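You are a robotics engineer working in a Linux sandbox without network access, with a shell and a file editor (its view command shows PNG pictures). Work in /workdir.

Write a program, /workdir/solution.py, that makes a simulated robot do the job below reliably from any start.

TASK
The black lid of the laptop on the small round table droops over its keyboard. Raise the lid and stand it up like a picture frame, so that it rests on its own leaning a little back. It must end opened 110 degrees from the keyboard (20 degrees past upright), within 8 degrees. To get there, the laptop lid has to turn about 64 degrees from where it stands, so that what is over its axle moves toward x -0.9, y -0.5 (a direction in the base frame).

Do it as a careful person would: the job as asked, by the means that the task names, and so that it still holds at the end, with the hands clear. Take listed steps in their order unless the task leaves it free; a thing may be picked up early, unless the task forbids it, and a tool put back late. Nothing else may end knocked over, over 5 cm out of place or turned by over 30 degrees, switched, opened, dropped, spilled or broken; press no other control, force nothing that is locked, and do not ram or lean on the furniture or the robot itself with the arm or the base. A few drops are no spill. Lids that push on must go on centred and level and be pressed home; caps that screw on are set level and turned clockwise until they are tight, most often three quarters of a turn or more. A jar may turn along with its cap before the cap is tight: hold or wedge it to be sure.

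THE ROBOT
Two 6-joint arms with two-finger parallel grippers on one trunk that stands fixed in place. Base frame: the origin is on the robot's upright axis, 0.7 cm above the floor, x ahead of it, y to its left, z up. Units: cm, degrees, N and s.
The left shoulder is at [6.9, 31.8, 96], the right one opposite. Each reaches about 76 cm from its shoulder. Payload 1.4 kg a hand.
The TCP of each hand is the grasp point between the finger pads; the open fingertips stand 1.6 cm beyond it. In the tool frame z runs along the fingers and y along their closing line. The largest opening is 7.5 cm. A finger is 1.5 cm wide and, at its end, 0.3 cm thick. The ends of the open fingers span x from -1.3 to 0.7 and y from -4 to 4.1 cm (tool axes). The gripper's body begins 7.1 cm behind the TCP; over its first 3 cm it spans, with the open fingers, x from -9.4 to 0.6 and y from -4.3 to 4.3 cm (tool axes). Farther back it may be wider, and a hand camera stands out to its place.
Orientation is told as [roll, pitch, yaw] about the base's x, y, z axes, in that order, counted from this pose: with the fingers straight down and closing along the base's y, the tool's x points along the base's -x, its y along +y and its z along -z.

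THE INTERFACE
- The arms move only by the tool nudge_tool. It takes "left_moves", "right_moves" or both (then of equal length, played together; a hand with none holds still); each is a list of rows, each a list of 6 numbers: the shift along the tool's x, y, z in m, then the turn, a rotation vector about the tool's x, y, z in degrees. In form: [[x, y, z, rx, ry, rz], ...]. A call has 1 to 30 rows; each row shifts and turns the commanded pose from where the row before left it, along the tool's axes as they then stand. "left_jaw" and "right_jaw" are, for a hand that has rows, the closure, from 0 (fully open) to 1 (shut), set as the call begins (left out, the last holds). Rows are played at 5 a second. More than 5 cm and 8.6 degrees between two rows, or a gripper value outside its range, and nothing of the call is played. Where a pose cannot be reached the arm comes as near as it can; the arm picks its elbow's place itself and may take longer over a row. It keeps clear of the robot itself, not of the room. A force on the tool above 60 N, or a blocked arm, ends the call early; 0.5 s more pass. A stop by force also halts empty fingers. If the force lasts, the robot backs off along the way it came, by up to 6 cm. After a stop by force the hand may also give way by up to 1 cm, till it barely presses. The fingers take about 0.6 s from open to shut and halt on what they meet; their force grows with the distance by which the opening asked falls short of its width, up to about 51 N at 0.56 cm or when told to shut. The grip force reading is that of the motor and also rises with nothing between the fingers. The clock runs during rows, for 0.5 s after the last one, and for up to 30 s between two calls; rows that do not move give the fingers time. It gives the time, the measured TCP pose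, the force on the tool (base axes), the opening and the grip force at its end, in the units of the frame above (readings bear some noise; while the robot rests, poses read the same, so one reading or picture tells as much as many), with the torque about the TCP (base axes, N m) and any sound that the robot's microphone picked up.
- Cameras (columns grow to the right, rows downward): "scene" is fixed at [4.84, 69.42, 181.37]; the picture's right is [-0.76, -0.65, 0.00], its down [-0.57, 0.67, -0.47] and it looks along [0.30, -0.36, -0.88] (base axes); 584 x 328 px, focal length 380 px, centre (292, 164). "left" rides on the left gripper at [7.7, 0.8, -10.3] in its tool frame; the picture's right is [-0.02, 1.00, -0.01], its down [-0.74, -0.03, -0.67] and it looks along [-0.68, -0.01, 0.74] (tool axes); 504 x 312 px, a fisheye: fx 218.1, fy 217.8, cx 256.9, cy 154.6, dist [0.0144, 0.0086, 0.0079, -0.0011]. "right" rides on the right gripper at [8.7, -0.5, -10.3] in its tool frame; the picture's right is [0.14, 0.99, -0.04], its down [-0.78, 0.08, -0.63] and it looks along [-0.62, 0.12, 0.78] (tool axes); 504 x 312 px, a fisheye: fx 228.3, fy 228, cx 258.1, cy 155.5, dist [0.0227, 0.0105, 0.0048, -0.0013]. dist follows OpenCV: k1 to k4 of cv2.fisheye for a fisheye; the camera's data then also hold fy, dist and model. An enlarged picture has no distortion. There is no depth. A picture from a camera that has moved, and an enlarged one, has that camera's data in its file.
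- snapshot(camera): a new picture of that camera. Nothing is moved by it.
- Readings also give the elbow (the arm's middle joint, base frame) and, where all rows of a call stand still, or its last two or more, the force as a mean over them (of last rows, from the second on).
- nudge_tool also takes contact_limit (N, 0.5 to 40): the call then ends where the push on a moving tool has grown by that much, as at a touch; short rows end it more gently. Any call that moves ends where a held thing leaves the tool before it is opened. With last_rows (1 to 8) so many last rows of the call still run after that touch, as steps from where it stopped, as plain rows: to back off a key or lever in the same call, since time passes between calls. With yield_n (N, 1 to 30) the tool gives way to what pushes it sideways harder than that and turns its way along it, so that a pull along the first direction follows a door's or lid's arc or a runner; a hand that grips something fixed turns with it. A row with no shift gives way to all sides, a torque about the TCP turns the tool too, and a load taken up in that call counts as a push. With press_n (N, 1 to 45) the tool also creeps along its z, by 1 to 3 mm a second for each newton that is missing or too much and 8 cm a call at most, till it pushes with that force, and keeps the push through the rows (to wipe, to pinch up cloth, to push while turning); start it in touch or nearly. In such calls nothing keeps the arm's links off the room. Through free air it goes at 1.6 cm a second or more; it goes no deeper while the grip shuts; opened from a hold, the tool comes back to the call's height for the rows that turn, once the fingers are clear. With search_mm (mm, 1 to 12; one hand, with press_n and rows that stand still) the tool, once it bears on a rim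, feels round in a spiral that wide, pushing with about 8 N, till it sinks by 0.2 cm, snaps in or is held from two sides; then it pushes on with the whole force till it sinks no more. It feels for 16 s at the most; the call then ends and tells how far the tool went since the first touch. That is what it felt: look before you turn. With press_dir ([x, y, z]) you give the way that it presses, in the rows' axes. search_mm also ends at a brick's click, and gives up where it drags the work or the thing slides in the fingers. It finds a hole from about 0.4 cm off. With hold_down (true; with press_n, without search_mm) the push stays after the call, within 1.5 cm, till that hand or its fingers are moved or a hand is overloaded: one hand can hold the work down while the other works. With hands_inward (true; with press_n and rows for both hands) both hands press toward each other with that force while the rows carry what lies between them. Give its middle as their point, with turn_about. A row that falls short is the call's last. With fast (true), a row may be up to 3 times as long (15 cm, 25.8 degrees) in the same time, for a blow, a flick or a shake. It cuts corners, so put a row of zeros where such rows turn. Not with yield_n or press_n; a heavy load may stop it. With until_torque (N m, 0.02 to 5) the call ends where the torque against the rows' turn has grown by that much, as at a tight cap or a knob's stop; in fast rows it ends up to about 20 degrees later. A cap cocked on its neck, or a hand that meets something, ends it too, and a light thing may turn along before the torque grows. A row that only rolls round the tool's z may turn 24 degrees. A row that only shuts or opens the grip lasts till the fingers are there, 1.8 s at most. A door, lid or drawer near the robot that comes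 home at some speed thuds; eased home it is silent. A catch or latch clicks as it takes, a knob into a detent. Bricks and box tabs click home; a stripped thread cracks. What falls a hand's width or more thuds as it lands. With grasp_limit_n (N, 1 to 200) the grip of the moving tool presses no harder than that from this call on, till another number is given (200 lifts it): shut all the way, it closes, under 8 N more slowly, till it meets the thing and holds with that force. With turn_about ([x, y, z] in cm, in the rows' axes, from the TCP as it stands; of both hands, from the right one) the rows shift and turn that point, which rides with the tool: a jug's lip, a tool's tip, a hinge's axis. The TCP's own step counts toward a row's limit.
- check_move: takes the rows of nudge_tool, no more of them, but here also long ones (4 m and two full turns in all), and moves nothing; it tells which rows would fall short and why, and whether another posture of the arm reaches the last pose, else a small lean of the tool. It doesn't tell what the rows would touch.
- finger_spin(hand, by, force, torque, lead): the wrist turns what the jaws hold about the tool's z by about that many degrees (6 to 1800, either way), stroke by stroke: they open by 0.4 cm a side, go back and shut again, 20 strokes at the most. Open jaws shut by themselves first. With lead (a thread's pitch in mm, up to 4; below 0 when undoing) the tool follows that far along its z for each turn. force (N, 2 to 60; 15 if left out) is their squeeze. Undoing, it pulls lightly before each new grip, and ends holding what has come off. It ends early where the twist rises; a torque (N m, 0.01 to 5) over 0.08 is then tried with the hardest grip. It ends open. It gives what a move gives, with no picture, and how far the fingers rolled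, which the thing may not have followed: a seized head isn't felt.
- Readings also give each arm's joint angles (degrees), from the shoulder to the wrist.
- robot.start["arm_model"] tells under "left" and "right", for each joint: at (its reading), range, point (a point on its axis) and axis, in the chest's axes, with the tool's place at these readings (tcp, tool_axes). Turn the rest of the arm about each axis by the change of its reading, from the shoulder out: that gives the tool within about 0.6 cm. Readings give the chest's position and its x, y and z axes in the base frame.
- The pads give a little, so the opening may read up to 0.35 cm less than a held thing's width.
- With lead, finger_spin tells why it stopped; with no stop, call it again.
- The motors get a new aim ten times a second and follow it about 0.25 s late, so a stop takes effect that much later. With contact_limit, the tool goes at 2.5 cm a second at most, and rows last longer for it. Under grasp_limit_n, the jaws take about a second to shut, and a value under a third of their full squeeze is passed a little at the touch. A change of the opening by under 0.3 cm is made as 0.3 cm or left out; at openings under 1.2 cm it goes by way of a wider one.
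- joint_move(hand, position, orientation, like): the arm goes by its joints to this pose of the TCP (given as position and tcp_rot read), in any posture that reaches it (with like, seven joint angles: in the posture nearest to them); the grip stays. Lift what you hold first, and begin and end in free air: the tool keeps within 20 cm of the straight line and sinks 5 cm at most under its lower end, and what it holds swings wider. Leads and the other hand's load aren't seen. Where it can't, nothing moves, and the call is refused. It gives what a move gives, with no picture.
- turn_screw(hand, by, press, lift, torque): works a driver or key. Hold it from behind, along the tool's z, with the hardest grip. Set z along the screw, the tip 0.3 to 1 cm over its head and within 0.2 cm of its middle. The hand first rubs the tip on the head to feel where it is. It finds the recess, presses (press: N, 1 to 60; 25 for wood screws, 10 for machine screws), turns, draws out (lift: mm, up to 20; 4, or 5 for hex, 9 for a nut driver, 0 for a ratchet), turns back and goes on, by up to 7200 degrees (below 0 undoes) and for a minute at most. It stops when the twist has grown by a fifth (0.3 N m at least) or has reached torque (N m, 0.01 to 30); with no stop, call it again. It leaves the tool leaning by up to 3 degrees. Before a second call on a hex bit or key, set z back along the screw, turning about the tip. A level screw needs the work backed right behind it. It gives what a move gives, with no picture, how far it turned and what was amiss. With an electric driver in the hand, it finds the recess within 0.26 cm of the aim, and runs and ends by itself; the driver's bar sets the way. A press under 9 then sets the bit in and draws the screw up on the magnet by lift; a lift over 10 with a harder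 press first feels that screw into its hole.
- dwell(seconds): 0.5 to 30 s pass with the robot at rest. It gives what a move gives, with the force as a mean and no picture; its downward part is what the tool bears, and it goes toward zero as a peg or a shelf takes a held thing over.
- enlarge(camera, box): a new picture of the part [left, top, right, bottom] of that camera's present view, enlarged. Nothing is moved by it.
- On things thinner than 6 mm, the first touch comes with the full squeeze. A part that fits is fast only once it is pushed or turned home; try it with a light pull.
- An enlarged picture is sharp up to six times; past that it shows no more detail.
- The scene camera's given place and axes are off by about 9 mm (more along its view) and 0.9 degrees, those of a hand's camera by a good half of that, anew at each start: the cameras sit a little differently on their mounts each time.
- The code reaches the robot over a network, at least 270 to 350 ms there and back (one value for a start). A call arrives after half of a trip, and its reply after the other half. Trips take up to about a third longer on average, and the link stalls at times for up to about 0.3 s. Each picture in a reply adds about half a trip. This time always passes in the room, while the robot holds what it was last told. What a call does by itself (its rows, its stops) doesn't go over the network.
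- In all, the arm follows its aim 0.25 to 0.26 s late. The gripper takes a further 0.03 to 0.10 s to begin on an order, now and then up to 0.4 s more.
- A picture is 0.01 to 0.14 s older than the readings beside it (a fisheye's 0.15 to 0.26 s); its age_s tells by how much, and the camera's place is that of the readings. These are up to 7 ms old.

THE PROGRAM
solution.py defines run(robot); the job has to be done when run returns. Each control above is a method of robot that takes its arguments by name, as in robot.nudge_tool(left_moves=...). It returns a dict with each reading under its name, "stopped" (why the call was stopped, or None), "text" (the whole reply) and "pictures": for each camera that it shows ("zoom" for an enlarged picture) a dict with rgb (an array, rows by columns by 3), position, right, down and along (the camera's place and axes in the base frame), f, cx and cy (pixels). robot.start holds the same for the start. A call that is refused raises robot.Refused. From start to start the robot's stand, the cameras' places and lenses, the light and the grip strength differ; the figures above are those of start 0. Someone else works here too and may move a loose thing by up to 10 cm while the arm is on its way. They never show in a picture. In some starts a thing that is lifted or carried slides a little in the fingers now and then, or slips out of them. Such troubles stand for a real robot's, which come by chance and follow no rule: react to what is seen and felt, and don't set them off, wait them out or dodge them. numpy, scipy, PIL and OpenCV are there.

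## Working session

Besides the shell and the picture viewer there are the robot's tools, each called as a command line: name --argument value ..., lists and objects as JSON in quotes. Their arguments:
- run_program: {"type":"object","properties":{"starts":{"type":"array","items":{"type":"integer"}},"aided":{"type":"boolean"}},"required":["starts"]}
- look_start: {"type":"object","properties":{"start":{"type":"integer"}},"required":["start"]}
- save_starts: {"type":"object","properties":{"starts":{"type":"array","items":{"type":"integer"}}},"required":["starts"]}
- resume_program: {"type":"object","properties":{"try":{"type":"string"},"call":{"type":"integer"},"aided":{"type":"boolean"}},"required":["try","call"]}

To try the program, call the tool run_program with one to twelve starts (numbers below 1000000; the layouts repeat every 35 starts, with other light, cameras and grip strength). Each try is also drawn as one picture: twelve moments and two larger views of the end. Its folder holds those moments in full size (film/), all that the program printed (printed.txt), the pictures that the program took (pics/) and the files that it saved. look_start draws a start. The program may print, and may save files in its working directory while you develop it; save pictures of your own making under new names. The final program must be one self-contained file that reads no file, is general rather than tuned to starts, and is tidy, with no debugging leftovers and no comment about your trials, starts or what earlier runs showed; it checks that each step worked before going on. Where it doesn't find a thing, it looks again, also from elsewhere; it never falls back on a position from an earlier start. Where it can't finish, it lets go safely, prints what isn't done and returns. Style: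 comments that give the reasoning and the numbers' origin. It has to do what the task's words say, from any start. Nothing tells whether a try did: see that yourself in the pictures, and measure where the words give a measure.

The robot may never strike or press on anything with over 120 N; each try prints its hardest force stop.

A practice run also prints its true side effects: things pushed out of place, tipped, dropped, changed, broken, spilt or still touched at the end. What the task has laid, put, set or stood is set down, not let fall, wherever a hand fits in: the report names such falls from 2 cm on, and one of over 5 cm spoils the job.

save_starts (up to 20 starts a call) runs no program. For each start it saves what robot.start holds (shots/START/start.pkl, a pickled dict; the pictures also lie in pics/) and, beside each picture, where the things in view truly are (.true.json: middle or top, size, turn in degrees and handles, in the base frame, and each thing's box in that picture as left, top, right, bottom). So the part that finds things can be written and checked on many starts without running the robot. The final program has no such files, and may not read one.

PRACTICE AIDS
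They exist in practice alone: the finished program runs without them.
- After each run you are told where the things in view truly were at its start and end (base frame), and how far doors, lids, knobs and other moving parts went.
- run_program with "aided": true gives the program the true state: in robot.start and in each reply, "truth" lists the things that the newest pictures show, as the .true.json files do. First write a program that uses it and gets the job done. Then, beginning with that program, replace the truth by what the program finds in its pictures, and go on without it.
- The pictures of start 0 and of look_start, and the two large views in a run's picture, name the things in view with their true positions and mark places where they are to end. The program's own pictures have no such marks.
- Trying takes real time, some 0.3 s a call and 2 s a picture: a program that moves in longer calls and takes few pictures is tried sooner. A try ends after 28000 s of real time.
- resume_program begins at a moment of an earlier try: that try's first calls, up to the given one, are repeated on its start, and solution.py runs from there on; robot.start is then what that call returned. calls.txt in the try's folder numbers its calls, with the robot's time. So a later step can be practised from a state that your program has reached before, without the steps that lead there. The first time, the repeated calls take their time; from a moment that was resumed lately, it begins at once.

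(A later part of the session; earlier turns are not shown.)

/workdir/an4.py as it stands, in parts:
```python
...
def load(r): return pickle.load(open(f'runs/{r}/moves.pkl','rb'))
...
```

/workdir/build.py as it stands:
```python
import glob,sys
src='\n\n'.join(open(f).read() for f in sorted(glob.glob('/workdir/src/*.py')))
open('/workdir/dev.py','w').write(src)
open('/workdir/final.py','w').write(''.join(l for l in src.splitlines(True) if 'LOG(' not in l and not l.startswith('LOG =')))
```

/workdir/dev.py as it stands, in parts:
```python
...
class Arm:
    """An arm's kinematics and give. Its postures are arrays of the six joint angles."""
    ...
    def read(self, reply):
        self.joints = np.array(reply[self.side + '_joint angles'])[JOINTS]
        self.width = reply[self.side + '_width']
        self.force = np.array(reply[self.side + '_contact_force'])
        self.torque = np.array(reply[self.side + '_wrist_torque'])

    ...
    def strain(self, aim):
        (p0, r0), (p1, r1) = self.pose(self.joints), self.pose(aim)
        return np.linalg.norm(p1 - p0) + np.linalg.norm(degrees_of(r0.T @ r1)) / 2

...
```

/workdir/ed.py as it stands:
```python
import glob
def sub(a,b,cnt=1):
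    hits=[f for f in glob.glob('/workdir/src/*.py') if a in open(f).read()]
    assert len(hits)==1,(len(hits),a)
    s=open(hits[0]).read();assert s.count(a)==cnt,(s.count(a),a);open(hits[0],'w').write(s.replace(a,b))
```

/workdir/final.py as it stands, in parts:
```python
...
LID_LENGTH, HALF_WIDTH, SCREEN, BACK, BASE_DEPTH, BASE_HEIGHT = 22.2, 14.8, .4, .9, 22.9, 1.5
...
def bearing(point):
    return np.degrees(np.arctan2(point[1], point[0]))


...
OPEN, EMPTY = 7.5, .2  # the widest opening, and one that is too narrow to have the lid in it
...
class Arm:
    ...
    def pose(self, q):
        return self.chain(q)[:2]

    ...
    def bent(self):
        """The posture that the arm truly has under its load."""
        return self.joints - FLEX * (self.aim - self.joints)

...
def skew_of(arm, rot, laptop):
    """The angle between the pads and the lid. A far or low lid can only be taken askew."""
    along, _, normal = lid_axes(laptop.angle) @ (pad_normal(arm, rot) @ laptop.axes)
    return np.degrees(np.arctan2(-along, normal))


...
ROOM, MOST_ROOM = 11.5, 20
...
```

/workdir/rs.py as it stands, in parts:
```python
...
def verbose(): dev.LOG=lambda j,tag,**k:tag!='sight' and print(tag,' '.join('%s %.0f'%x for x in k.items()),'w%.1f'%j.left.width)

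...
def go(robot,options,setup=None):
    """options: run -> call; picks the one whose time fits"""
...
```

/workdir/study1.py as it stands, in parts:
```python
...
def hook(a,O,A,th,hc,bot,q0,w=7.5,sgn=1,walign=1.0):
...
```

```bash
cd /workdir && cat > /tmp/e.py <<'E'
from ed import sub
sub("""        self.width = reply[self.side + '_width']
""","""        self.width, self.grip = reply[self.side + '_width'], reply[self.side + '_gripper_force']
""")
sub("""        self.radius = self.first_radius = LID_LENGTH

    def pad""","""        self.radius = self.first_radius = LID_LENGTH
        self.tilts = []

    def pad""")
sub("""        edge = self.pad()[::2]
        self.angle, self.radius = bearing(edge), np.linalg.norm(edge)
""","""        arm, edge = self.arm, self.pad()[::2]
        self.angle, self.radius = bearing(edge), np.linalg.norm(edge)
        if arm.grip > 20 and self.angle < 95:  # jaws that bear hard tell by their opening how the lid is tilted in them
            skew = bearing([BITE, arm.width - BACK + SCREEN])
            self.tilts.append([self.angle, self.laptop.angle + skew_of(arm, arm.pose(arm.bent())[1], self.laptop) - skew])

    def towing(self):
        \"\"\"Has the edge come round without the lid tilting along? Then the whole laptop is sliding.

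        A lid that truly turns is felt to tilt by at least four fifths as much, give or take a degree.
        \"\"\"
        changes = (np.subtract(self.tilts[-1], earlier) for earlier in self.tilts)
        return any(tilted < .8 * come_round - 2 for come_round, tilted in changes)
""")
sub("""MAX_SKEW = 77  #""","""BITE = 3.5  # how far the far finger goes behind the lid's edge: about the length of its pad
MAX_SKEW = 77  #""")
sub("""the far pad: 3.5 cm in, or as deep as the near finger allows.""","""the far pad: a full bite in, or as deep as the near finger allows.""")
sub("depth = min(3.5, OPEN","depth = min(BITE, OPEN")
sub("""                sinking = hook.angle < min(85, first + 20) and hook.radius < highest - leeway
""","""                dragged |= hook.towing() or hook.angle < min(85, first + 20) and hook.radius < highest - leeway
""")
sub("if to_go < 1 or dragged or sinking or slipped","if to_go < 1 or dragged or slipped")
sub("""                # A laptop that slides takes the fingertip along, and its lid's edge comes nearer without rising.
""","""                # A laptop that slides may take the fingertip along, and its lid's edge comes nearer without rising.
""")
sub("""        elif self.failures > 3:
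""","""        elif self.failures > (3 if drawn < MOST_ROOM + 2 else 0):  # at the table's edge there is no room for another slide
""")
E
PYTHONPATH=. python /tmp/e.py && python build.py && python tidy.py && diff final.py final_v3.py; grep -n "pad\b.*cm\|length of" src/*.py | head; cat st28.py | head -30
```

```text
lines 1194 longest 127 []
326c326
<         self.width, self.grip = reply[self.side + '_width'], reply[self.side + '_gripper_force']
---
>         self.width = reply[self.side + '_width']
487d486
< BITE = 3.5  # how far the far finger goes behind the lid's edge: about the length of its pad
549c548
<     """Where the lid's edge lies on the far pad: a full bite in, or as deep as the near finger allows.
---
>     """Where the lid's edge lies on the far pad: 3.5 cm in, or as deep as the near finger allows.
554c553
<     depth = min(BITE, OPEN / np.tan(skew) - thickness / np.sin(skew))
---
>     depth = min(3.5, OPEN / np.tan(skew) - thickness / np.sin(skew))
596d594
<         self.tilts = []
602c600
<         arm, edge = self.arm, self.pad()[::2]
---
>         edge = self.pad()[::2]
604,614d601
<         if arm.grip > 20 and self.angle < 95:  # jaws that bear hard tell by their opening how the lid is tilted in them
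<             skew = bearing([BITE, arm.width - BACK + SCREEN])
<             self.tilts.append([self.angle, self.laptop.angle + skew_of(arm, arm.pose(arm.bent())[1], self.laptop) - skew])
< 
<     def towing(self):
<         """Has the edge come round without the lid tilting along? Then the whole laptop is sliding.
< 
<         A lid that truly turns is felt to tilt by at least four fifths as much, give or take a degree.
<         """
<         changes = (np.subtract(self.tilts[-1], earlier) for earlier in self.tilts)
<         return any(tilted < .8 * come_round - 2 for come_round, tilted in changes)
1004c991
<                 # A laptop that slides may take the fingertip along, and its lid's edge comes nearer without rising.
---
>                 # A laptop that slides takes the fingertip along, and its lid's edge comes nearer without rising.
1006c993
<                 dragged |= hook.towing() or hook.angle < min(85, first + 20) and hook.radius < highest - leeway
---
>                 sinking = hook.angle < min(85, first + 20) and hook.radius < highest - leeway
1009c996
<                 if to_go < 1 or dragged or slipped or held and self.hindered or sparing and straining or waited > 14:
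---
>                 if to_go < 1 or dragged or sinking or slipped or held and self.hindered or sparing and straining or waited > 14:
1125c1112
<         elif self.failures > (3 if drawn < MOST_ROOM + 2 else 0):  # at the table's edge there is no room for another slide
---
>         elif self.failures > 3:
src/3_arm.py:196:BITE = 3.5  # how far the far finger goes behind the lid's edge: about the length of its pad
import os;os.environ['OMP_NUM_THREADS']='1';os.environ['OPENBLAS_NUM_THREADS']='1'
import sys,dev,multiprocessing as mp
from sim import *
def one(a):
    k,P=a;g=np.random.default_rng(k);M=dev;dev.P=P
    at=[g.uniform(41,51),g.uniform(-7,4),g.uniform(-14,-3),g.uniform(55,66)];tau=g.uniform(3,4.6);mut=.13*2.3**g.uniform();pad=g.uniform(.35,.9)
    s=Sim(1,tau=tau,mut=mut,mu=mut*1.2,pad=pad,seed=k,fr=g.uniform(.8,1.8),at=at)
    M.find_table=lambda p:np.r_[(s.O+s.A@[1,6,0])[:2],74]
    j=M.Job(s);e=g.normal(size=5)*[.5,.4,.45,.6,.6]+[.45,-.1,-.15,0,0]
    j.laptop=M.Laptop(s.O+s.A@e[:3],at[2]+e[3],at[3]+e[4]);j.home=j.laptop.shifted([10,0,0],0);j.busy=True;rec=[]
    dev.LOG=lambda j,tag,**k:(rec.append(k) if tag=='pull' else 0,print(tag,' '.join('%s %.0f'%x for x in k.items()),__import__("re").sub(r"@\[.*?\]|\.(?=[ \]])|left|ight","",s.show()).replace("  "," ")[:150]) if P.get('v') else 0)
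    j.withdraw()
    try: j.pull()
    except dev.Halted: pass
    return (*s.state()[:4],max(r['f'] for r in rec)/10,min(r['h'] for r in rec)/10,tau,mut,pad,rec[0]['s'])
if __name__=='__main__':
  N=eval(sys.argv[2])
  with mp.Pool(2) as p:
    for P in eval(sys.argv[1]):
        R=np.array(p.map(one,[(k,P) for k in N]))
        print(P,'ok',(R[:,0]>100).sum(),'slide %.1f yaw %.1f'%(R[:,1].mean(),R[:,3].mean()),'end',np.percentile(R[R[:,0]>100,0],[0,50,100]).round(0) if (R[:,0]>100).any() else '','tipslip',(R[:,4]>1).sum(),(R[:,5]<-1).sum(),' '.join('%d:%.0f/%.0f/%.0f'%(k,r[0],r[1],r[3])+'t'*int(r[4]>1) for k,r in zip(N,R) if r[0]<100),flush=True)
  print(' '.join('%d:t%.1f m%.2f p%.2f s%.0f'%(k,*r[6:]) for k,r in zip(N,R) if r[0]<100))
```

```bash
cd /workdir && cat > /tmp/e.py <<'E'
from ed import sub
sub("""        if arm.grip > 20 and self.angle < 95:  # jaws that bear hard tell by their opening how the lid is tilted in them
""","""        if self.shut and arm.grip > 20 and self.angle < 95:  # the opening of jaws that bear hard tells the lid's tilt
""")
sub("behind the lid's edge: about the length of its pad","behind the lid's edge: enough for the jaws to twist it as well as pull")
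E
PYTHONPATH=. python /tmp/e.py && python build.py && python tidy.py; grep -n "gripper_force" sim.py | head -3; timeout 500 python st28.py "[{}]" "range(20)"; cat > solution.py <<'E'
import sys; sys.path.insert(0,'/workdir')
import rs
def run(robot):
    rs.verbose()
    rs.go(robot,[('074_start149',92)])
E
```

```text
lines 1194 longest 127 []multiprocessing.pool.RemoteTraceback: 
"""
Traceback (most recent call last):
  File "/workdir/st28.py", line 12, in one
    j.withdraw()
    ~~~~~~~~~~^^
  File "/workdir/dev.py", line 1194, in withdraw
    self.travel(arm, view_pose(arm, self.laptop.middle()))
    ~~~~~~~~~~~^^^^^^^^^^^^^^^^^^^^^^^^^^^^^^^^^^^^^^^^^^^
  File "/workdir/dev.py", line 720, in travel
    self.move({arm: stop}, {arm: opening})
    ~~~~~~~~~^^^^^^^^^^^^^^^^^^^^^^^^^^^^^
  File "/workdir/dev.py", line 430, in move
    stopped = self.play(goals, jaws or {}, **options)
  File "/workdir/dev.py", line 465, in play
    arm.read(reply)
    ~~~~~~~~^^^^^^^
  File "/workdir/dev.py", line 328, in read
    self.width, self.grip = reply[self.side + '_width'], reply[self.side + '_gripper_force']
                                                         ~~~~~^^^^^^^^^^^^^^^^^^^^^^^^^^^^^^
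KeyError: 'left_gripper_force'
"""

The above exception was the direct cause of the following exception:

Traceback (most recent call last):
  File "/workdir/st28.py", line 20, in <module>
    R=np.array(p.map(one,[(k,P) for k in N]))
               ~~~~~^^^^^^^^^^^^^^^^^^^^^^^^
KeyError: 'left_gripper_force'
```

```bash
cd /workdir && grep -n "_width\|limit\|grip" sim.py | cut -c1-260
```

```text
98:            r.update({k+'_position':list(p),k+'_tcp_rot':list(Rot.from_matrix(R@R0).as_euler('xyz',degrees=True)),k+'_joint angles':list(np.insert(q,2,0)),k+'_width':round(float(s.d.joint(k+'f0').qpos[0]*200),2),k+'_contact_force':list(W[:3]),k+'_wrist_torq
106:    def nudge_tool(s,left_moves=None,right_moves=None,left_jaw=None,right_jaw=None,grasp_limit_n=None,**kw):
112:            if grasp_limit_n and k in M:s.gl[k]=min(51,grasp_limit_n)
```

resume_program --try "074_start149" --call 92 --aided true

```text
start 149: the program ran to its end; ended at 229 s after 41 calls; force stops 0; side effects: laptop was pushed out of place; picture: runs/076_start149/film.png
truly, at the start (base frame, cm): laptop lid middle [51.5, 39.7, 86.0], turned to 64.4 degrees (shut 0.0, open 130.0); parts carton middle [32.9, 65.9, 78.8], turned 93.0 degrees; parts box lid middle [35.8, 55.4, 78.8], turned 122.0 degrees; small parts box middle [35.8, 55.4, 76.6], turned 122.0 degrees; water bottle middle [43.4, 62.5, 87.8], turned 131.0 degrees; bottle cap middle [43.4, 62.5, 102.6], turned 131.0 degrees; supplies carton middle [65.2, -32.8, 61.8], turned 131.0 degrees; small screwdriver middle [22.6, 30.7, 74.8], turned -13.0 degrees; small screwdriver middle [26.5, 25.9, 74.8], turned 169.0 degrees
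truly, at the end (base frame, cm): laptop lid middle [31.8, 26.1, 86.0], turned to 64.5 degrees (shut 0.0, open 130.0); usb cable middle [65.9, 27.2, 73.6]; adapter lead middle [47.7, 10.6, 74.1]; laptop cable plug middle [43.5, 14.9, 75.0], turned -150.0 degrees; usb adapter middle [53.6, 10.7, 70.9], turned 9.0 degrees; laptop middle [38.0, 29.6, 74.9], turned -150.0 degrees; small screwdriver middle [24.5, 25.7, 74.8], turned -168.0 degrees; small screwdriver middle [21.0, 30.7, 74.8], turned 4.0 degrees; usb plug middle [68.4, 48.4, 74.6], turned 115.0 degrees; bottle cap middle [43.4, 62.5, 102.6], turned 131.0 degrees
truly, parts that move: laptop lid turns from 0 (shut) to 130 (open) degrees: 64.4 at the start, 64.3 to 64.6 on the way, 64.5 at the end
seated st 0 f 159 h -121 z 7 w0.0
straddled skew 22 est 66 r 210 w7.5
pull s 19 T 0 est 67 r 216 f -2 h 0 z -0 w7.5
pull s 19 T 4 est 67 r 217 f -4 h 1 z -0 w7.5
pull s 19 T 8 est 67 r 216 f -1 h -0 z -0 w5.6
pull s 20 T 13 est 68 r 217 f -2 h -0 z 1 w2.0
pull s 19 T 16 est 68 r 218 f -3 h -0 z -0 w2.0
pull s 21 T 22 est 68 r 218 f -2 h -1 z -0 w2.0
pull s 22 T 26 est 70 r 217 f -5 h -0 z -1 w2.0
pull s 22 T 29 est 72 r 215 f -1 h -1 z -0 w2.0
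pull s 21 T 31 est 74 r 212 f -4 h -1 z -1 w2.0
ease est 74 w1.8
ease est 74 w1.7
off  w7.5
074_start149 64.5(-24.8 -2.6 -1.0)2 the hinge is too stiff for the hold that the hands can get cable -9.4 -8.6 -1.1 plug at 23.5 -0.3 -1.0 87
```

```bash
cd /workdir && sed -i "98s/r.update({/r.update({k+'_gripper_force':s.gl[k],/" sim.py && timeout 550 python st28.py "[{}]" "range(20)" 2>&1 | tail -3 | cut -c1-400; cp final.py solution.py; cp final.py final_v4.py; rm -rf src_v10; cp -r src src_v10; grep -n "LOG\|open(\|import " solution.py
```

```text
{} ok 16 slide -1.0 yaw 2.3 end [105. 109. 112.] tipslip 3 3 0:87/-1/2 4:56/-7/3t 10:57/-1/1t 13:59/0/-0t
0:t4.3 m0.28 p0.68 s62 4:t4.0 m0.18 p0.79 s56 10:t3.8 m0.15 p0.73 s58 13:t3.1 m0.29 p0.69 s54
12:import re
13:from collections import namedtuple
14:from contextlib import contextmanager, suppress
16:import cv2
17:import numpy as np
18:from scipy.optimize import least_squares
19:from scipy.spatial.transform import Rotation
```

run_program --starts '[156,157,158,160,161,162,163,164,165,166,175,184]'

```text
start 156: the program ran to its end; ended at 388 s after 213 calls; force stops 0; side effects: none; picture: runs/077_start156/film.png
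truly, at the start (base frame, cm): laptop lid middle [63.4, -2.0, 84.5], turned to 61.0 degrees (shut 0.0, open 130.0); parts carton middle [55.9, 29.8, 78.0], turned 131.0 degrees; parts box lid middle [58.1, 19.6, 77.7], turned 104.0 degrees; small parts box middle [58.1, 19.6, 75.4], turned 104.0 degrees; small screwdriver middle [38.1, 11.0, 73.7], turned -33.0 degrees; small screwdriver middle [38.0, -2.8, 73.7], turned 144.0 degrees; adapter lead middle [65.8, -23.9, 73.3]; water bottle middle [75.8, 18.2, 86.6], turned 66.0 degrees; bottle cap middle [75.8, 18.2, 101.5], turned 66.0 degrees; usb cable middle [76.7, -14.4, 73.7]; laptop middle [69.8, -2.9, 73.8], turned 171.0 degrees
truly, at the end (base frame, cm): laptop lid middle [51.5, 0.4, 84.9], turned to 109.2 degrees (shut 0.0, open 130.0); bottle cap middle [75.8, 18.2, 101.5], turned 66.0 degrees; adapter lead middle [63.6, -22.6, 73.8]; laptop cable plug middle [63.1, -16.1, 73.8], turned 175.0 degrees; parts box lid middle [58.1, 19.6, 77.7], turned 104.0 degrees; water bottle middle [75.8, 18.2, 86.6], turned 66.0 degrees
truly, parts that move: laptop lid turns from 0 (shut) to 130 (open) degrees: 61 at the start, 51.9 to 111.8 on the way, 109.2 at the end; laptop power key slides from 0 (shut) to 1 (open) mm: -0 at the start, -0 to -0 on the way, -0 at the end
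Done: the lid stands at 111 degrees.

start 157: the program ran to its end; ended at 212 s after 111 calls; force stops 0; side effects: none; picture: runs/077_start157/film.png
truly, at the start (base frame, cm): laptop lid middle [58.9, -7.8, 85.1], turned to 49.2 degrees (shut 0.0, open 130.0); parts carton middle [55.0, 25.4, 79.4], turned 112.0 degrees; parts box lid middle [53.9, 15.6, 79.5], turned 97.0 degrees; adapter lead middle [57.7, -29.4, 75.2]; laptop cable plug middle [57.3, -23.4, 75.6], turned 167.0 degrees; small parts box middle [53.9, 15.6, 77.2], turned 97.0 degrees; small screwdriver middle [26.3, -8.4, 75.5], turned 33.0 degrees; small screwdriver middle [28.2, 6.2, 75.5], turned -68.0 degrees; usb cable middle [68.8, -21.3, 75.6]; laptop middle [63.3, -8.8, 75.6], turned 167.0 degrees; water bottle middle [70.9, 12.7, 88.4], turned 102.0 degrees; bottle cap middle [70.9, 12.7, 103.3], turned 102.0 degrees
truly, at the end (base frame, cm): laptop lid middle [47.6, -5.2, 86.6], turned to 111.2 degrees (shut 0.0, open 130.0); bottle cap middle [70.9, 12.7, 103.3], turned 102.0 degrees; laptop cable plug middle [57.2, -23.4, 75.6], turned 167.0 degrees; adapter lead middle [57.6, -29.5, 75.1]; parts box lid middle [53.9, 15.6, 79.5], turned 97.0 degrees; water bottle middle [70.9, 12.7, 88.4], turned 102.0 degrees
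truly, parts that move: laptop lid turns from 0 (shut) to 130 (open) degrees: 49.2 at the start, 48.8 to 111.2 on the way, 111.2 at the end
Done: the lid stands at 111 degrees.

start 158: the program ran to its end; ended at 346 s after 185 calls; force stops 0; side effects: none; picture: runs/077_start158/film.png
truly, at the start (base frame, cm): laptop lid middle [62.4, -5.1, 84.7], turned to 45.7 degrees (shut 0.0, open 130.0); parts carton middle [52.1, 27.0, 79.5], turned 127.0 degrees; parts box lid middle [56.8, 18.0, 79.5], turned 113.0 degrees; small parts box middle [56.8, 18.0, 77.2], turned 113.0 degrees; small screwdriver middle [32.4, -9.4, 75.5], turned 133.0 degrees; adapter lead middle [61.8, -26.6, 75.1]; laptop cable plug middle [61.1, -20.6, 75.6], turned 170.0 degrees; small screwdriver middle [31.4, 4.1, 75.5], turned -118.0 degrees; usb adapter middle [66.4, -29.5, 71.8], turned 11.0 degrees; water bottle middle [72.8, 18.4, 88.4], turned 113.0 degrees; bottle cap middle [72.8, 18.4, 103.3], turned 113.0 degrees; usb cable middle [72.8, -17.0, 75.5]; laptop middle [66.4, -5.8, 75.6], turned 170.0 degrees
truly, at the end (base frame, cm): laptop lid middle [50.9, -3.0, 86.7], turned to 109.4 degrees (shut 0.0, open 130.0); bottle cap middle [72.8, 18.4, 103.3], turned 113.0 degrees; laptop cable plug middle [60.9, -20.6, 75.6], turned 170.0 degrees; parts box lid middle [56.8, 18.0, 79.5], turned 113.0 degrees; adapter lead middle [61.7, -26.6, 75.1]; water bottle middle [72.8, 18.4, 88.4], turned 113.0 degrees; laptop power key middle [60.7, 7.7, 76.4], slid to -0.0 (shut 0.0, open 0.1); small parts box middle [56.8, 18.0, 77.2], turned 113.0 degrees; parts carton middle [52.1, 27.0, 79.5], turned 127.0 degrees
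truly, parts that move: laptop lid turns from 0 (shut) to 130 (open) degrees: 45.7 at the start, 45.3 to 109.4 on the way, 109.4 at the end; laptop power key slides from 0 (shut) to 1 (open) mm: -0 at the start, -0 to -0 on the way, -0 at the end
Done: the lid stands at 110 degrees.

start 160: the program ran to its end; ended at 398 s after 210 calls; force stops 0; side effects: none; picture: runs/077_start160/film.png
truly, at the start (base frame, cm): laptop lid middle [58.2, -6.2, 84.1], turned to 55.0 degrees (shut 0.0, open 130.0); parts carton middle [49.6, 26.3, 78.1], turned 101.0 degrees; parts box lid middle [53.6, 17.7, 77.8], turned 107.0 degrees; small parts box middle [53.6, 17.7, 75.5], turned 107.0 degrees; adapter lead middle [58.6, -28.0, 73.4]; laptop cable plug middle [58.0, -21.9, 73.9], turned 169.0 degrees; small screwdriver middle [31.3, -6.3, 73.8], turned 108.0 degrees; water bottle middle [67.7, 17.0, 86.7], turned 78.0 degrees; bottle cap middle [67.7, 17.0, 101.6], turned 78.0 degrees; small screwdriver middle [28.8, 2.0, 73.8], turned -71.0 degrees; usb cable middle [70.4, -18.4, 73.7]; laptop middle [63.6, -7.2, 73.9], turned 169.0 degrees
truly, at the end (base frame, cm): laptop lid middle [45.1, -4.1, 84.9], turned to 110.6 degrees (shut 0.0, open 130.0); bottle cap middle [67.7, 17.0, 101.6], turned 78.0 degrees; adapter lead middle [56.1, -27.7, 73.6]; laptop cable plug middle [56.0, -21.3, 73.9], turned 172.0 degrees; water bottle middle [67.7, 17.0, 86.7], turned 78.0 degrees; parts box lid middle [53.6, 17.7, 77.8], turned 107.0 degrees; usb adapter middle [59.6, -31.9, 70.3], turned 8.0 degrees; laptop power key middle [54.7, 6.9, 74.7], slid to -0.0 (shut 0.0, open 0.1)
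truly, parts that move: laptop lid turns from 0 (shut) to 130 (open) degrees: 55 at the start, 54.7 to 110.9 on the way, 110.6 at the end; laptop power key slides from 0 (shut) to 1 (open) mm: -0 at the start, -0 to -0 on the way, -0 at the end
Done: the lid stands at 111 degrees.

start 161: the program ran to its end; ended at 186 s after 103 calls; force stops 0; side effects: none; picture: runs/077_start161/film.png
truly, at the start (base frame, cm): laptop lid middle [57.7, -9.2, 85.9], turned to 55.0 degrees (shut 0.0, open 130.0); parts carton middle [52.9, 24.0, 80.0], turned 87.0 degrees; adapter lead middle [56.9, -31.1, 75.3]; laptop cable plug middle [56.6, -25.0, 75.7], turned 166.0 degrees; parts box lid middle [53.9, 13.2, 79.6], turned 103.0 degrees; small parts box middle [53.9, 13.2, 77.3], turned 103.0 degrees; small screwdriver middle [29.5, -10.5, 75.7], turned 96.0 degrees; small screwdriver middle [29.1, 8.6, 75.7], turned -23.0 degrees; laptop middle [63.0, -10.6, 75.7], turned 166.0 degrees; usb cable middle [70.5, -21.9, 75.3]; water bottle middle [69.3, 11.0, 88.5], turned 131.0 degrees; bottle cap middle [69.3, 11.0, 103.4], turned 131.0 degrees
truly, at the end (base frame, cm): laptop lid middle [47.0, -6.5, 86.4], turned to 114.4 degrees (shut 0.0, open 130.0); bottle cap middle [69.3, 11.0, 103.4], turned 131.0 degrees; laptop cable plug middle [56.6, -24.9, 75.7], turned 166.0 degrees; adapter lead middle [56.9, -31.1, 75.3]; water bottle middle [69.3, 11.0, 88.5], turned 131.0 degrees; parts box lid middle [53.9, 13.2, 79.6], turned 103.0 degrees; usb adapter middle [61.2, -34.3, 72.0], turned 8.0 degrees
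truly, parts that move: laptop lid turns from 0 (shut) to 130 (open) degrees: 55 at the start, 54.7 to 114.4 on the way, 114.4 at the end; laptop power key slides from 0 (shut) to 1 (open) mm: -0 at the start, -0 to -0 on the way, -0 at the end
Done: the lid stands at 115 degrees.

start 162: the program ran to its end; ended at 388 s after 206 calls; force stops 0; side effects: none; picture: runs/077_start162/film.png
truly, at the start (base frame, cm): laptop lid middle [57.5, -10.7, 85.1], turned to 62.4 degrees (shut 0.0, open 130.0); laptop cable plug middle [56.9, -26.7, 74.3], turned 163.0 degrees; adapter lead middle [56.8, -32.8, 73.8]; parts carton middle [61.2, 22.1, 78.3], turned 72.0 degrees; small screwdriver middle [29.2, -14.1, 74.1], turned 64.0 degrees; parts box lid middle [56.0, 12.2, 78.1], turned 98.0 degrees; small parts box middle [56.0, 12.2, 75.9], turned 98.0 degrees; small screwdriver middle [32.2, 7.3, 74.1], turned -48.0 degrees; laptop middle [63.9, -12.7, 74.2], turned 163.0 degrees; usb cable middle [71.4, -24.0, 73.8]; water bottle middle [72.0, 7.0, 87.1], turned 27.0 degrees; bottle cap middle [72.0, 7.0, 101.9], turned 27.0 degrees
truly, at the end (base frame, cm): laptop lid middle [45.9, -7.5, 85.3], turned to 109.9 degrees (shut 0.0, open 130.0); bottle cap middle [72.0, 7.0, 101.9], turned 27.0 degrees; adapter lead middle [55.2, -31.7, 74.1]; laptop cable plug middle [55.8, -25.3, 74.3], turned 169.0 degrees; parts box lid middle [56.0, 12.2, 78.1], turned 98.0 degrees; water bottle middle [72.0, 7.0, 87.1], turned 27.0 degrees; laptop power key middle [55.9, 3.0, 75.1], slid to -0.0 (shut 0.0, open 0.1); usb adapter middle [57.2, -37.1, 70.7], turned 3.0 degrees; small parts box middle [56.0, 12.2, 75.9], turned 98.0 degrees
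truly, parts that move: laptop lid turns from 0 (shut) to 130 (open) degrees: 62.4 at the start, 62.1 to 109.9 on the way, 109.9 at the end; laptop power key slides from 0 (shut) to 1 (open) mm: -0 at the start, -0 to -0 on the way, -0 at the end
Done: the lid stands at 110 degrees.

start 163: the program ran to its end; ended at 1092 s after 630 calls; force stops 0; side effects: none; picture: runs/077_start163/film.png
truly, at the start (base frame, cm): laptop lid middle [60.1, -1.8, 83.6], turned to 48.0 degrees (shut 0.0, open 130.0); parts carton middle [55.0, 30.7, 78.4], turned 114.0 degrees; parts box lid middle [53.0, 20.0, 78.1], turned 101.0 degrees; small parts box middle [53.0, 20.0, 75.8], turned 101.0 degrees; adapter lead middle [60.9, -23.4, 73.7]; small screwdriver middle [33.5, -2.2, 74.1], turned 146.0 degrees; water bottle middle [68.7, 19.2, 87.0], turned 142.0 degrees; small screwdriver middle [29.2, 7.1, 74.1], turned -43.0 degrees; bottle cap middle [68.7, 19.2, 101.9], turned 142.0 degrees; laptop middle [64.4, -2.3, 74.2], turned 173.0 degrees; usb cable middle [72.2, -11.5, 74.0]
truly, at the end (base frame, cm): laptop lid middle [48.0, -0.3, 85.1], turned to 111.9 degrees (shut 0.0, open 130.0); bottle cap middle [68.7, 19.2, 101.9], turned 142.0 degrees; laptop cable plug middle [59.3, -17.4, 74.2], turned 172.0 degrees; adapter lead middle [60.6, -23.4, 73.7]; water bottle middle [68.7, 19.2, 87.0], turned 142.0 degrees; parts box lid middle [53.0, 20.0, 78.1], turned 101.0 degrees; usb adapter middle [65.2, -26.2, 70.2], turned 21.0 degrees
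truly, parts that move: laptop lid turns from 0 (shut) to 130 (open) degrees: 48 at the start, 47.6 to 111.9 on the way, 111.9 at the end; laptop power key slides from 0 (shut) to 1 (open) mm: -0 at the start, -0 to -0 on the way, -0 at the end
A step was halted: stopped in row 3 (right hand): the arm was blocked; the commanded pose is now the measured one
Done: the lid stands at 112 degrees.

start 164: the program ran to its end; ended at 401 s after 218 calls; force stops 0; side effects: none; picture: runs/077_start164/film.png
truly, at the start (base frame, cm): laptop lid middle [58.4, 2.1, 84.1], turned to 55.0 degrees (shut 0.0, open 130.0); parts carton middle [49.0, 33.8, 78.1], turned 96.0 degrees; parts box lid middle [53.6, 24.3, 77.8], turned 110.0 degrees; small parts box middle [53.6, 24.3, 75.5], turned 110.0 degrees; adapter lead middle [59.1, -19.7, 73.5]; water bottle middle [66.0, 22.1, 86.7], turned 77.0 degrees; small screwdriver middle [30.5, 8.5, 73.9], turned -74.0 degrees; bottle cap middle [66.0, 22.1, 101.6], turned 77.0 degrees; usb adapter middle [63.6, -22.6, 70.2], turned 13.0 degrees; small screwdriver middle [29.4, 0.2, 73.9], turned 101.0 degrees; laptop middle [63.8, 1.2, 73.9], turned 170.0 degrees; usb cable middle [72.8, -9.5, 73.4]
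truly, at the end (base frame, cm): laptop lid middle [45.8, 3.8, 85.1], turned to 108.4 degrees (shut 0.0, open 130.0); bottle cap middle [66.0, 22.1, 101.6], turned 77.0 degrees; adapter lead middle [57.9, -19.0, 73.7]; laptop cable plug middle [57.6, -12.6, 73.9], turned 176.0 degrees; water bottle middle [66.0, 22.1, 86.7], turned 77.0 degrees; parts box lid middle [53.6, 24.3, 77.8], turned 110.0 degrees; usb adapter middle [60.8, -23.7, 70.2], turned 10.0 degrees; laptop power key middle [54.1, 15.5, 74.7], slid to -0.0 (shut 0.0, open 0.1)
truly, parts that move: laptop lid turns from 0 (shut) to 130 (open) degrees: 55 at the start, 54.7 to 108.7 on the way, 108.4 at the end; laptop power key slides from 0 (shut) to 1 (open) mm: -0 at the start, -0 to -0 on the way, -0 at the end
Done: the lid stands at 110 degrees.

start 165: the program ran to its end; ended at 395 s after 213 calls; force stops 0; side effects: none; picture: runs/077_start165/film.png
truly, at the start (base frame, cm): laptop lid middle [61.9, -8.1, 85.5], turned to 61.3 degrees (shut 0.0, open 130.0); small screwdriver middle [34.6, -11.3, 74.6], turned 127.0 degrees; parts carton middle [61.1, 24.2, 78.6], turned 101.0 degrees; small screwdriver middle [36.7, 8.5, 74.6], turned -108.0 degrees; adapter lead middle [61.5, -30.2, 74.3]; laptop cable plug middle [61.5, -24.0, 74.8], turned 164.0 degrees; parts box lid middle [60.5, 14.6, 78.7], turned 102.0 degrees; small parts box middle [60.5, 14.6, 76.4], turned 102.0 degrees; usb adapter middle [65.8, -33.4, 71.1], turned 6.0 degrees; laptop middle [68.2, -9.9, 74.8], turned 164.0 degrees; water bottle middle [74.8, 11.6, 87.6], turned 46.0 degrees; usb cable middle [76.8, -20.9, 74.3]; bottle cap middle [74.8, 11.6, 102.4], turned 46.0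 degrees
truly, at the end (base frame, cm): laptop lid middle [50.0, -4.9, 85.8], turned to 110.0 degrees (shut 0.0, open 130.0); bottle cap middle [74.8, 11.6, 102.4], turned 46.0 degrees; adapter lead middle [59.5, -29.2, 74.7]; laptop cable plug middle [59.8, -22.8, 74.8], turned 168.0 degrees; parts box lid middle [60.5, 14.6, 78.7], turned 102.0 degrees; water bottle middle [74.8, 11.6, 87.6], turned 46.0 degrees; laptop power key middle [60.2, 5.5, 75.6], slid to -0.0 (shut 0.0, open 0.1)
truly, parts that move: laptop lid turns from 0 (shut) to 130 (open) degrees: 61.3 at the start, 61 to 110.2 on the way, 110 at the end; laptop power key slides from 0 (shut) to 1 (open) mm: -0 at the start, -0 to -0 on the way, -0 at the end
Done: the lid stands at 110 degrees.

start 166: the program ran to its end; ended at 195 s after 110 calls; force stops 0; side effects: none; picture: runs/077_start166/film.png
truly, at the start (base frame, cm): laptop lid middle [58.4, 3.5, 84.8], turned to 48.6 degrees (shut 0.0, open 130.0); parts box lid middle [52.0, 26.1, 79.3], turned 99.0 degrees; parts carton middle [53.4, 36.5, 79.4], turned 103.0 degrees; small parts box middle [52.0, 26.1, 77.0], turned 99.0 degrees; small screwdriver middle [25.3, 13.0, 75.4], turned -61.0 degrees; water bottle middle [67.7, 26.0, 88.2], turned 43.0 degrees; usb adapter middle [63.8, -20.7, 71.7], turned 14.0 degrees; small screwdriver middle [28.8, -2.5, 75.4], turned 142.0 degrees; bottle cap middle [67.7, 26.0, 103.1], turned 43.0 degrees; laptop middle [62.8, 2.9, 75.4], turned 172.0 degrees; supplies carton middle [24.9, -63.1, 62.2], turned 95.0 degrees
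truly, at the end (base frame, cm): laptop lid middle [47.4, 4.9, 86.4], turned to 110.5 degrees (shut 0.0, open 130.0); bottle cap middle [67.7, 26.0, 103.1], turned 43.0 degrees; laptop cable plug middle [58.7, -12.1, 75.4], turned 173.0 degrees; adapter lead middle [59.5, -18.2, 74.8]; water bottle middle [67.7, 26.0, 88.2], turned 43.0 degrees; parts box lid middle [52.0, 26.1, 79.3], turned 99.0 degrees; laptop power key middle [56.7, 16.1, 76.2], slid to -0.0 (shut 0.0, open 0.1)
truly, parts that move: laptop lid turns from 0 (shut) to 130 (open) degrees: 48.6 at the start, 48.3 to 110.5 on the way, 110.5 at the end; laptop power key slides from 0 (shut) to 1 (open) mm: -0 at the start, -0 to -0 on the way, -0 at the end
Done: the lid stands at 111 degrees.

start 175: the program ran to its end; ended at 306 s after 177 calls; force stops 0; side effects: none; picture: runs/077_start175/film.png
truly, at the start (base frame, cm): laptop lid middle [54.3, 36.7, 83.3], turned to 46.4 degrees (shut 0.0, open 130.0); parts carton middle [35.3, 61.0, 78.2], turned 170.0 degrees; parts box lid middle [34.1, 50.2, 78.0], turned 127.0 degrees; small parts box middle [34.1, 50.2, 75.7], turned 127.0 degrees; water bottle middle [49.2, 60.5, 86.9], turned 95.0 degrees; bottle cap middle [49.2, 60.5, 101.8], turned 95.0 degrees; small screwdriver middle [23.1, 29.1, 74.0], turned -65.0 degrees; supplies carton middle [66.2, -37.1, 60.9], turned 131.0 degrees
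truly, at the end (base frame, cm): laptop lid middle [42.0, 28.5, 85.3], turned to 108.1 degrees (shut 0.0, open 130.0); bottle cap middle [49.2, 60.5, 101.8], turned 95.0 degrees; parts box lid middle [34.1, 50.2, 78.0], turned 127.0 degrees; water bottle middle [49.2, 60.5, 86.9], turned 95.0 degrees; laptop cable plug middle [61.0, 22.0, 74.1], turned -149.0 degrees; adapter lead middle [64.8, 16.9, 73.6]; laptop power key middle [41.9, 42.9, 74.9], slid to -0.0 (shut 0.0, open 0.1); small parts box middle [34.1, 50.2, 75.7], turned 127.0 degrees
truly, parts that move: laptop lid turns from 0 (shut) to 130 (open) degrees: 46.4 at the start, 35.3 to 112.6 on the way, 108.1 at the end; laptop power key slides from 0 (shut) to 1 (open) mm: -0 at the start, -0 to -0 on the way, -0 at the end
Done: the lid stands at 109 degrees.

start 184: the program ran to its end; ended at 399 s after 237 calls; force stops 0; side effects: none; picture: runs/077_start184/film.png
truly, at the start (base frame, cm): laptop lid middle [51.5, 39.7, 86.0], turned to 64.4 degrees (shut 0.0, open 130.0); parts carton middle [32.9, 65.9, 78.8], turned 93.0 degrees; parts box lid middle [35.8, 55.4, 78.8], turned 122.0 degrees; small parts box middle [35.8, 55.4, 76.6], turned 122.0 degrees; water bottle middle [43.4, 62.5, 87.8], turned 131.0 degrees; bottle cap middle [43.4, 62.5, 102.6], turned 131.0 degrees; supplies carton middle [65.2, -32.8, 61.8], turned 131.0 degrees; small screwdriver middle [22.6, 30.7, 74.8], turned -13.0 degrees; small screwdriver middle [26.5, 25.9, 74.8], turned 169.0 degrees
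truly, at the end (base frame, cm): laptop lid middle [42.8, 33.6, 86.2], turned to 106.8 degrees (shut 0.0, open 130.0); bottle cap middle [43.4, 62.5, 102.6], turned 131.0 degrees; water bottle middle [43.4, 62.5, 87.8], turned 131.0 degrees; laptop cable plug middle [61.7, 27.1, 75.0], turned -148.0 degrees; adapter lead middle [65.4, 22.1, 74.4]; parts box lid middle [35.8, 55.4, 78.8], turned 122.0 degrees
truly, parts that move: laptop lid turns from 0 (shut) to 130 (open) degrees: 64.4 at the start, 64.4 to 107 on the way, 106.8 at the end; laptop power key slides from 0 (shut) to 1 (open) mm: -0 at the start, -0 to -0 on the way, -0 at the end
Done: the lid stands at 108 degrees.
```

View /workdir/runs/077_start163/film.png

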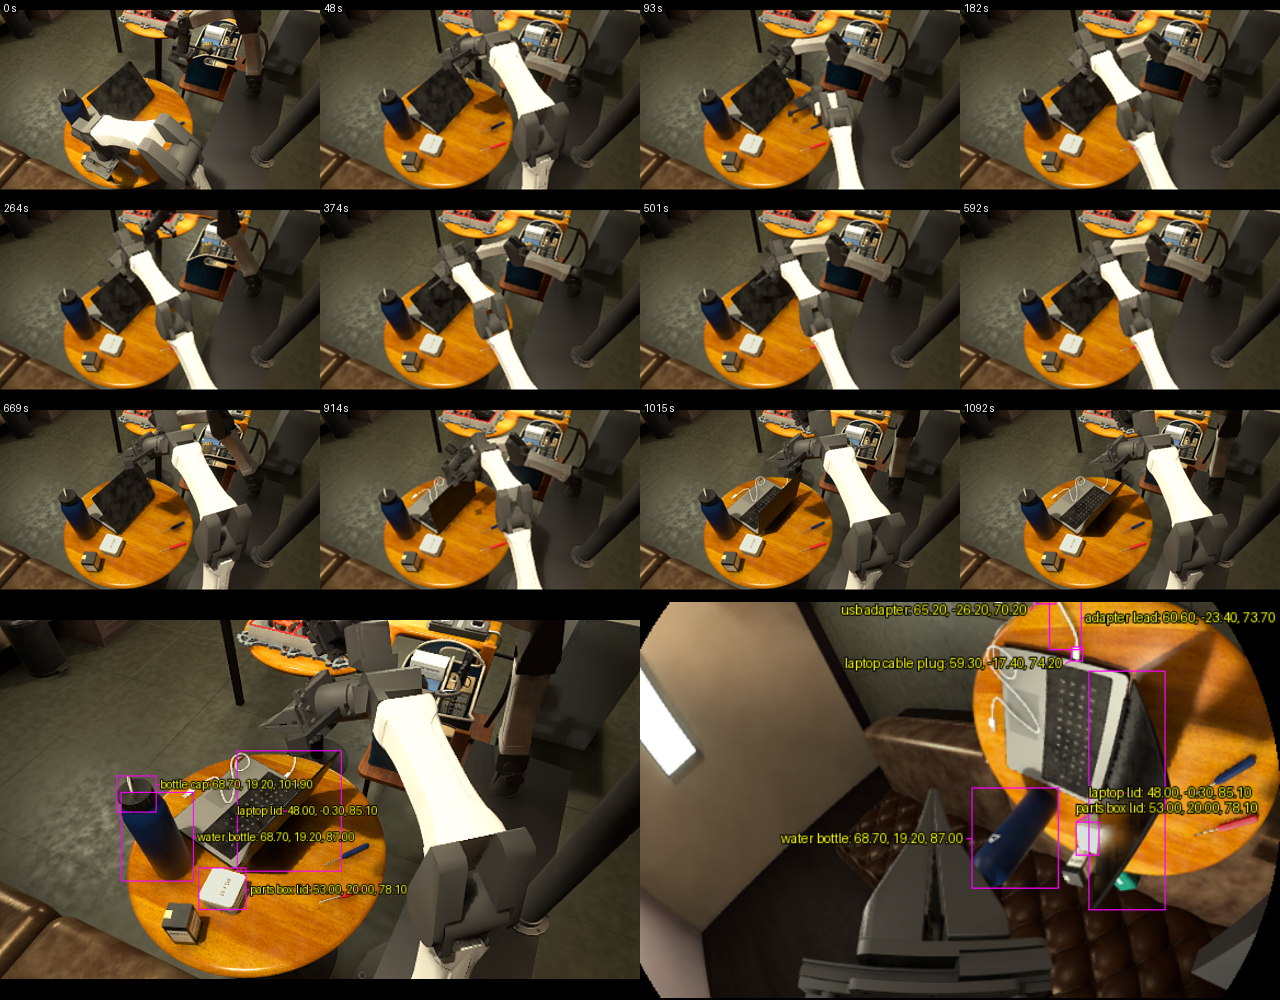

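```bash
cd /workdir && sed -n '1,3p;100,102p' runs/077_start163/calls.txt | cut -c1-200; grep -n -i "block\|leant" runs/077_start163/calls.txt | cut -c1-250 | head; ls runs/077_start163/pics | wc -l; cp wrap.py solution.py
```

```text
1 2.4 s nudge_tool
2 5.0 s nudge_tool
3 7.5 s nudge_tool
100 188.8 s nudge_tool
101 191.5 s nudge_tool
102 194.2 s nudge_tool
118
```

run_program --starts '[163]' --aided true

```text
start 163: the program ran to its end; ended at 933 s after 530 calls; force stops 0; side effects: none; picture: runs/078_start163/film.png
truly, at the start (base frame, cm): laptop lid middle [60.1, -1.8, 83.6], turned to 48.0 degrees (shut 0.0, open 130.0); parts carton middle [55.0, 30.7, 78.4], turned 114.0 degrees; parts box lid middle [53.0, 20.0, 78.1], turned 101.0 degrees; small parts box middle [53.0, 20.0, 75.8], turned 101.0 degrees; adapter lead middle [60.9, -23.4, 73.7]; small screwdriver middle [33.5, -2.2, 74.1], turned 146.0 degrees; water bottle middle [68.7, 19.2, 87.0], turned 142.0 degrees; small screwdriver middle [29.2, 7.1, 74.1], turned -43.0 degrees; bottle cap middle [68.7, 19.2, 101.9], turned 142.0 degrees; laptop middle [64.4, -2.3, 74.2], turned 173.0 degrees; usb cable middle [72.2, -11.5, 74.0]
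truly, at the end (base frame, cm): laptop lid middle [47.6, -0.3, 85.0], turned to 113.1 degrees (shut 0.0, open 130.0); bottle cap middle [68.7, 19.2, 101.9], turned 142.0 degrees; laptop cable plug middle [59.2, -17.4, 74.2], turned 173.0 degrees; adapter lead middle [60.4, -23.4, 73.7]; usb cable middle [72.9, -13.0, 73.6]; usb adapter middle [65.0, -26.3, 70.2], turned 18.0 degrees; laptop middle [63.8, -2.4, 74.2], turned 173.0 degrees; usb plug middle [79.7, 0.2, 73.8], turned 83.0 degrees; water bottle middle [68.7, 19.2, 87.0], turned 142.0 degrees; parts box lid middle [53.0, 20.0, 78.1], turned 101.0 degrees
truly, parts that move: laptop lid turns from 0 (shut) to 130 (open) degrees: 48 at the start, 47.6 to 113.1 on the way, 113.1 at the end; laptop power key slides from 0 (shut) to 1 (open) mm: -0 at the start, -0 to -0 on the way, -0 at the end
A step was halted: stopped in row 2 (right hand): the arm was blocked; the commanded pose is now the measured one
A step was halted: stopped in row 2 (right hand): the arm was blocked; the commanded pose is now the measured one
Done: the lid stands at 113 degrees.
T44 48(0 0)0|W 59(0 0)0^4|c[1 -1 0]D-2 58(0 0)0|c[1 -1 0]D-2 c[1 -1 0]D-2 57(0 0)0|c[1 -1 0]D-2 56(0 0)0c[1 -1 0]|P-4 61(0 0)0c[1 -1 0]|P-5 83(0 0)0|Pc[1 -1 0]-4 102(-1 0)-1^4|Pc[1 -1 0]-4 113(-1 0)-1| err 1.1 0.4 1.3 0.3 1.7 sh 0.63 cable at 20 end 0.9 -1.4 -0.4 plug 0.0 0.0 1
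```

```bash
cd /workdir && cp final_v4.py solution.py && python - <<'E'
import pickle,numpy as np,dev
st,M=pickle.load(open('runs/078_start163/moves.pkl','rb'));log=open('runs/078_start163/log.txt').read().splitlines()
R=dev.Arm(st,'right')
for i,m in enumerate(M):
    for kw,r in m['calls']:
        if r['stopped']:
            print('---',r['time'],r['stopped'][:60])
            for l in log[m['line']-3:m['line']+2]: print('   ',l[:110])
            for mm in M[i-2:i+1]:
                R.joints=mm['before']['right'][1];g=mm['goals'].get('right',mm['before']['right'][0]);a=R.strain(g);l=(g-R.joints).round(0);R.read(mm['calls'][-1][1]);print('strain before %.1f after %.1f'%(a,R.strain(g)),l,(g-R.joints).round(0))
print([l[:70] for l in log if l.startswith('drag')][3:16:3])
E
```

```text
--- 834.4 stopped in row 2 (right hand): the arm was blocked; the comm
    pull s 26 T 39 est 89 r 216 f -1 h -1 z -1 w3.5 0.0 F [8. 2. 7.] [-7.  1. 31.]
    pull s 24 T 42 est 91 r 216 f -1 h -1 z -2 w3.2 0.0 F [13.  1.  8.] [-1.  2. 31.]
    pull s 22 T 44 est 95 r 216 f -1 h -1 z -2 w2.5 0.0 F [14. -4. 11.] [-3.  2. 30.]
    off  w7.5 0.0 F [-1.  2. -2.] [-0. -0.  3.]
    sight 102(-1 0)-1 err [ 0.9  0.1 -1.3 -0.3  0.3] shares [0.57 0.56 0.63]
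strain before 37.1 after 37.1 [-2. 13.  5.  8. 17. -5.] [-2. 14.  4.  9. 17. -5.]
strain before 36.7 after 36.8 [-2. 13.  4.  8. 18. -5.] [-2. 13.  4.  8. 18. -5.]
strain before 37.5 after 43.1 [-2. 14.  4.  9. 17. -5.] [-1. 16.  2. 13. 21. -6.]
--- 905.5 stopped in row 2 (right hand): the arm was blocked; the comm
    pull s 8 T 32 est 107 r 207 f 0 h -0 z 0 w1.5 0.0 F [ 2. -3. 14.] [-5.  0. 31.]
    pull s 6 T 31 est 108 r 207 f 1 h -0 z 0 w1.4 0.0 F [ 7. -4. 14.] [-0.  0. 30.]
    pull s 6 T 34 est 108 r 208 f -0 h -1 z -0 w1.4 0.0 F [ 7. -4. 15.] [-0.  1. 30.]
    off  w7.5 0.0 F [-2.  4. -5.] [-8. -1.  2.]
    sight 113(-1 0)-1 err [ 0.8 -0.1 -1.3  0.2  0.4] shares [0.75 0.64 0.72]
strain before 36.9 after 37.1 [-0. 14.  4. 12. 12. -4.] [-0. 15.  2. 14. 12. -4.]
strain before 36.7 after 36.6 [-0. 15.  2. 13. 13. -4.] [-0. 14.  3. 12. 13. -4.]
strain before 37.4 after 42.4 [-0. 14.  3. 12. 13. -4.] [-0. 16.  2. 16. 15. -5.]
['drag d 20 s 59 F0 -5 F1 -1 F2 -3 F3 0 e0 -17 e1 -5 e2 -4 e3 -15 e4 -1 ', 'drag d 20 s 59 F0 -11 F1 -4 F2 -7 F3 -0 e0 -17 e1 -4 e2 -6 e3 -1 e4 -1', 'drag d 20 s 59 F0 -17 F1 -4 F2 -7 F3 -1 e0 -16 e1 -5 e2 -6 e3 3 e4 -0 ', 'drag d 10 s 63 F0 -2 F1 -0 F2 -0 F3 0 e0 -9 e1 -4 e2 -3 e3 -11 e4 0 e5', 'drag d 20 s 59 F0 -6 F1 -2 F2 -5 F3 0 e0 -17 e1 -7 e2 -3 e3 -12 e4 -0 ']
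```

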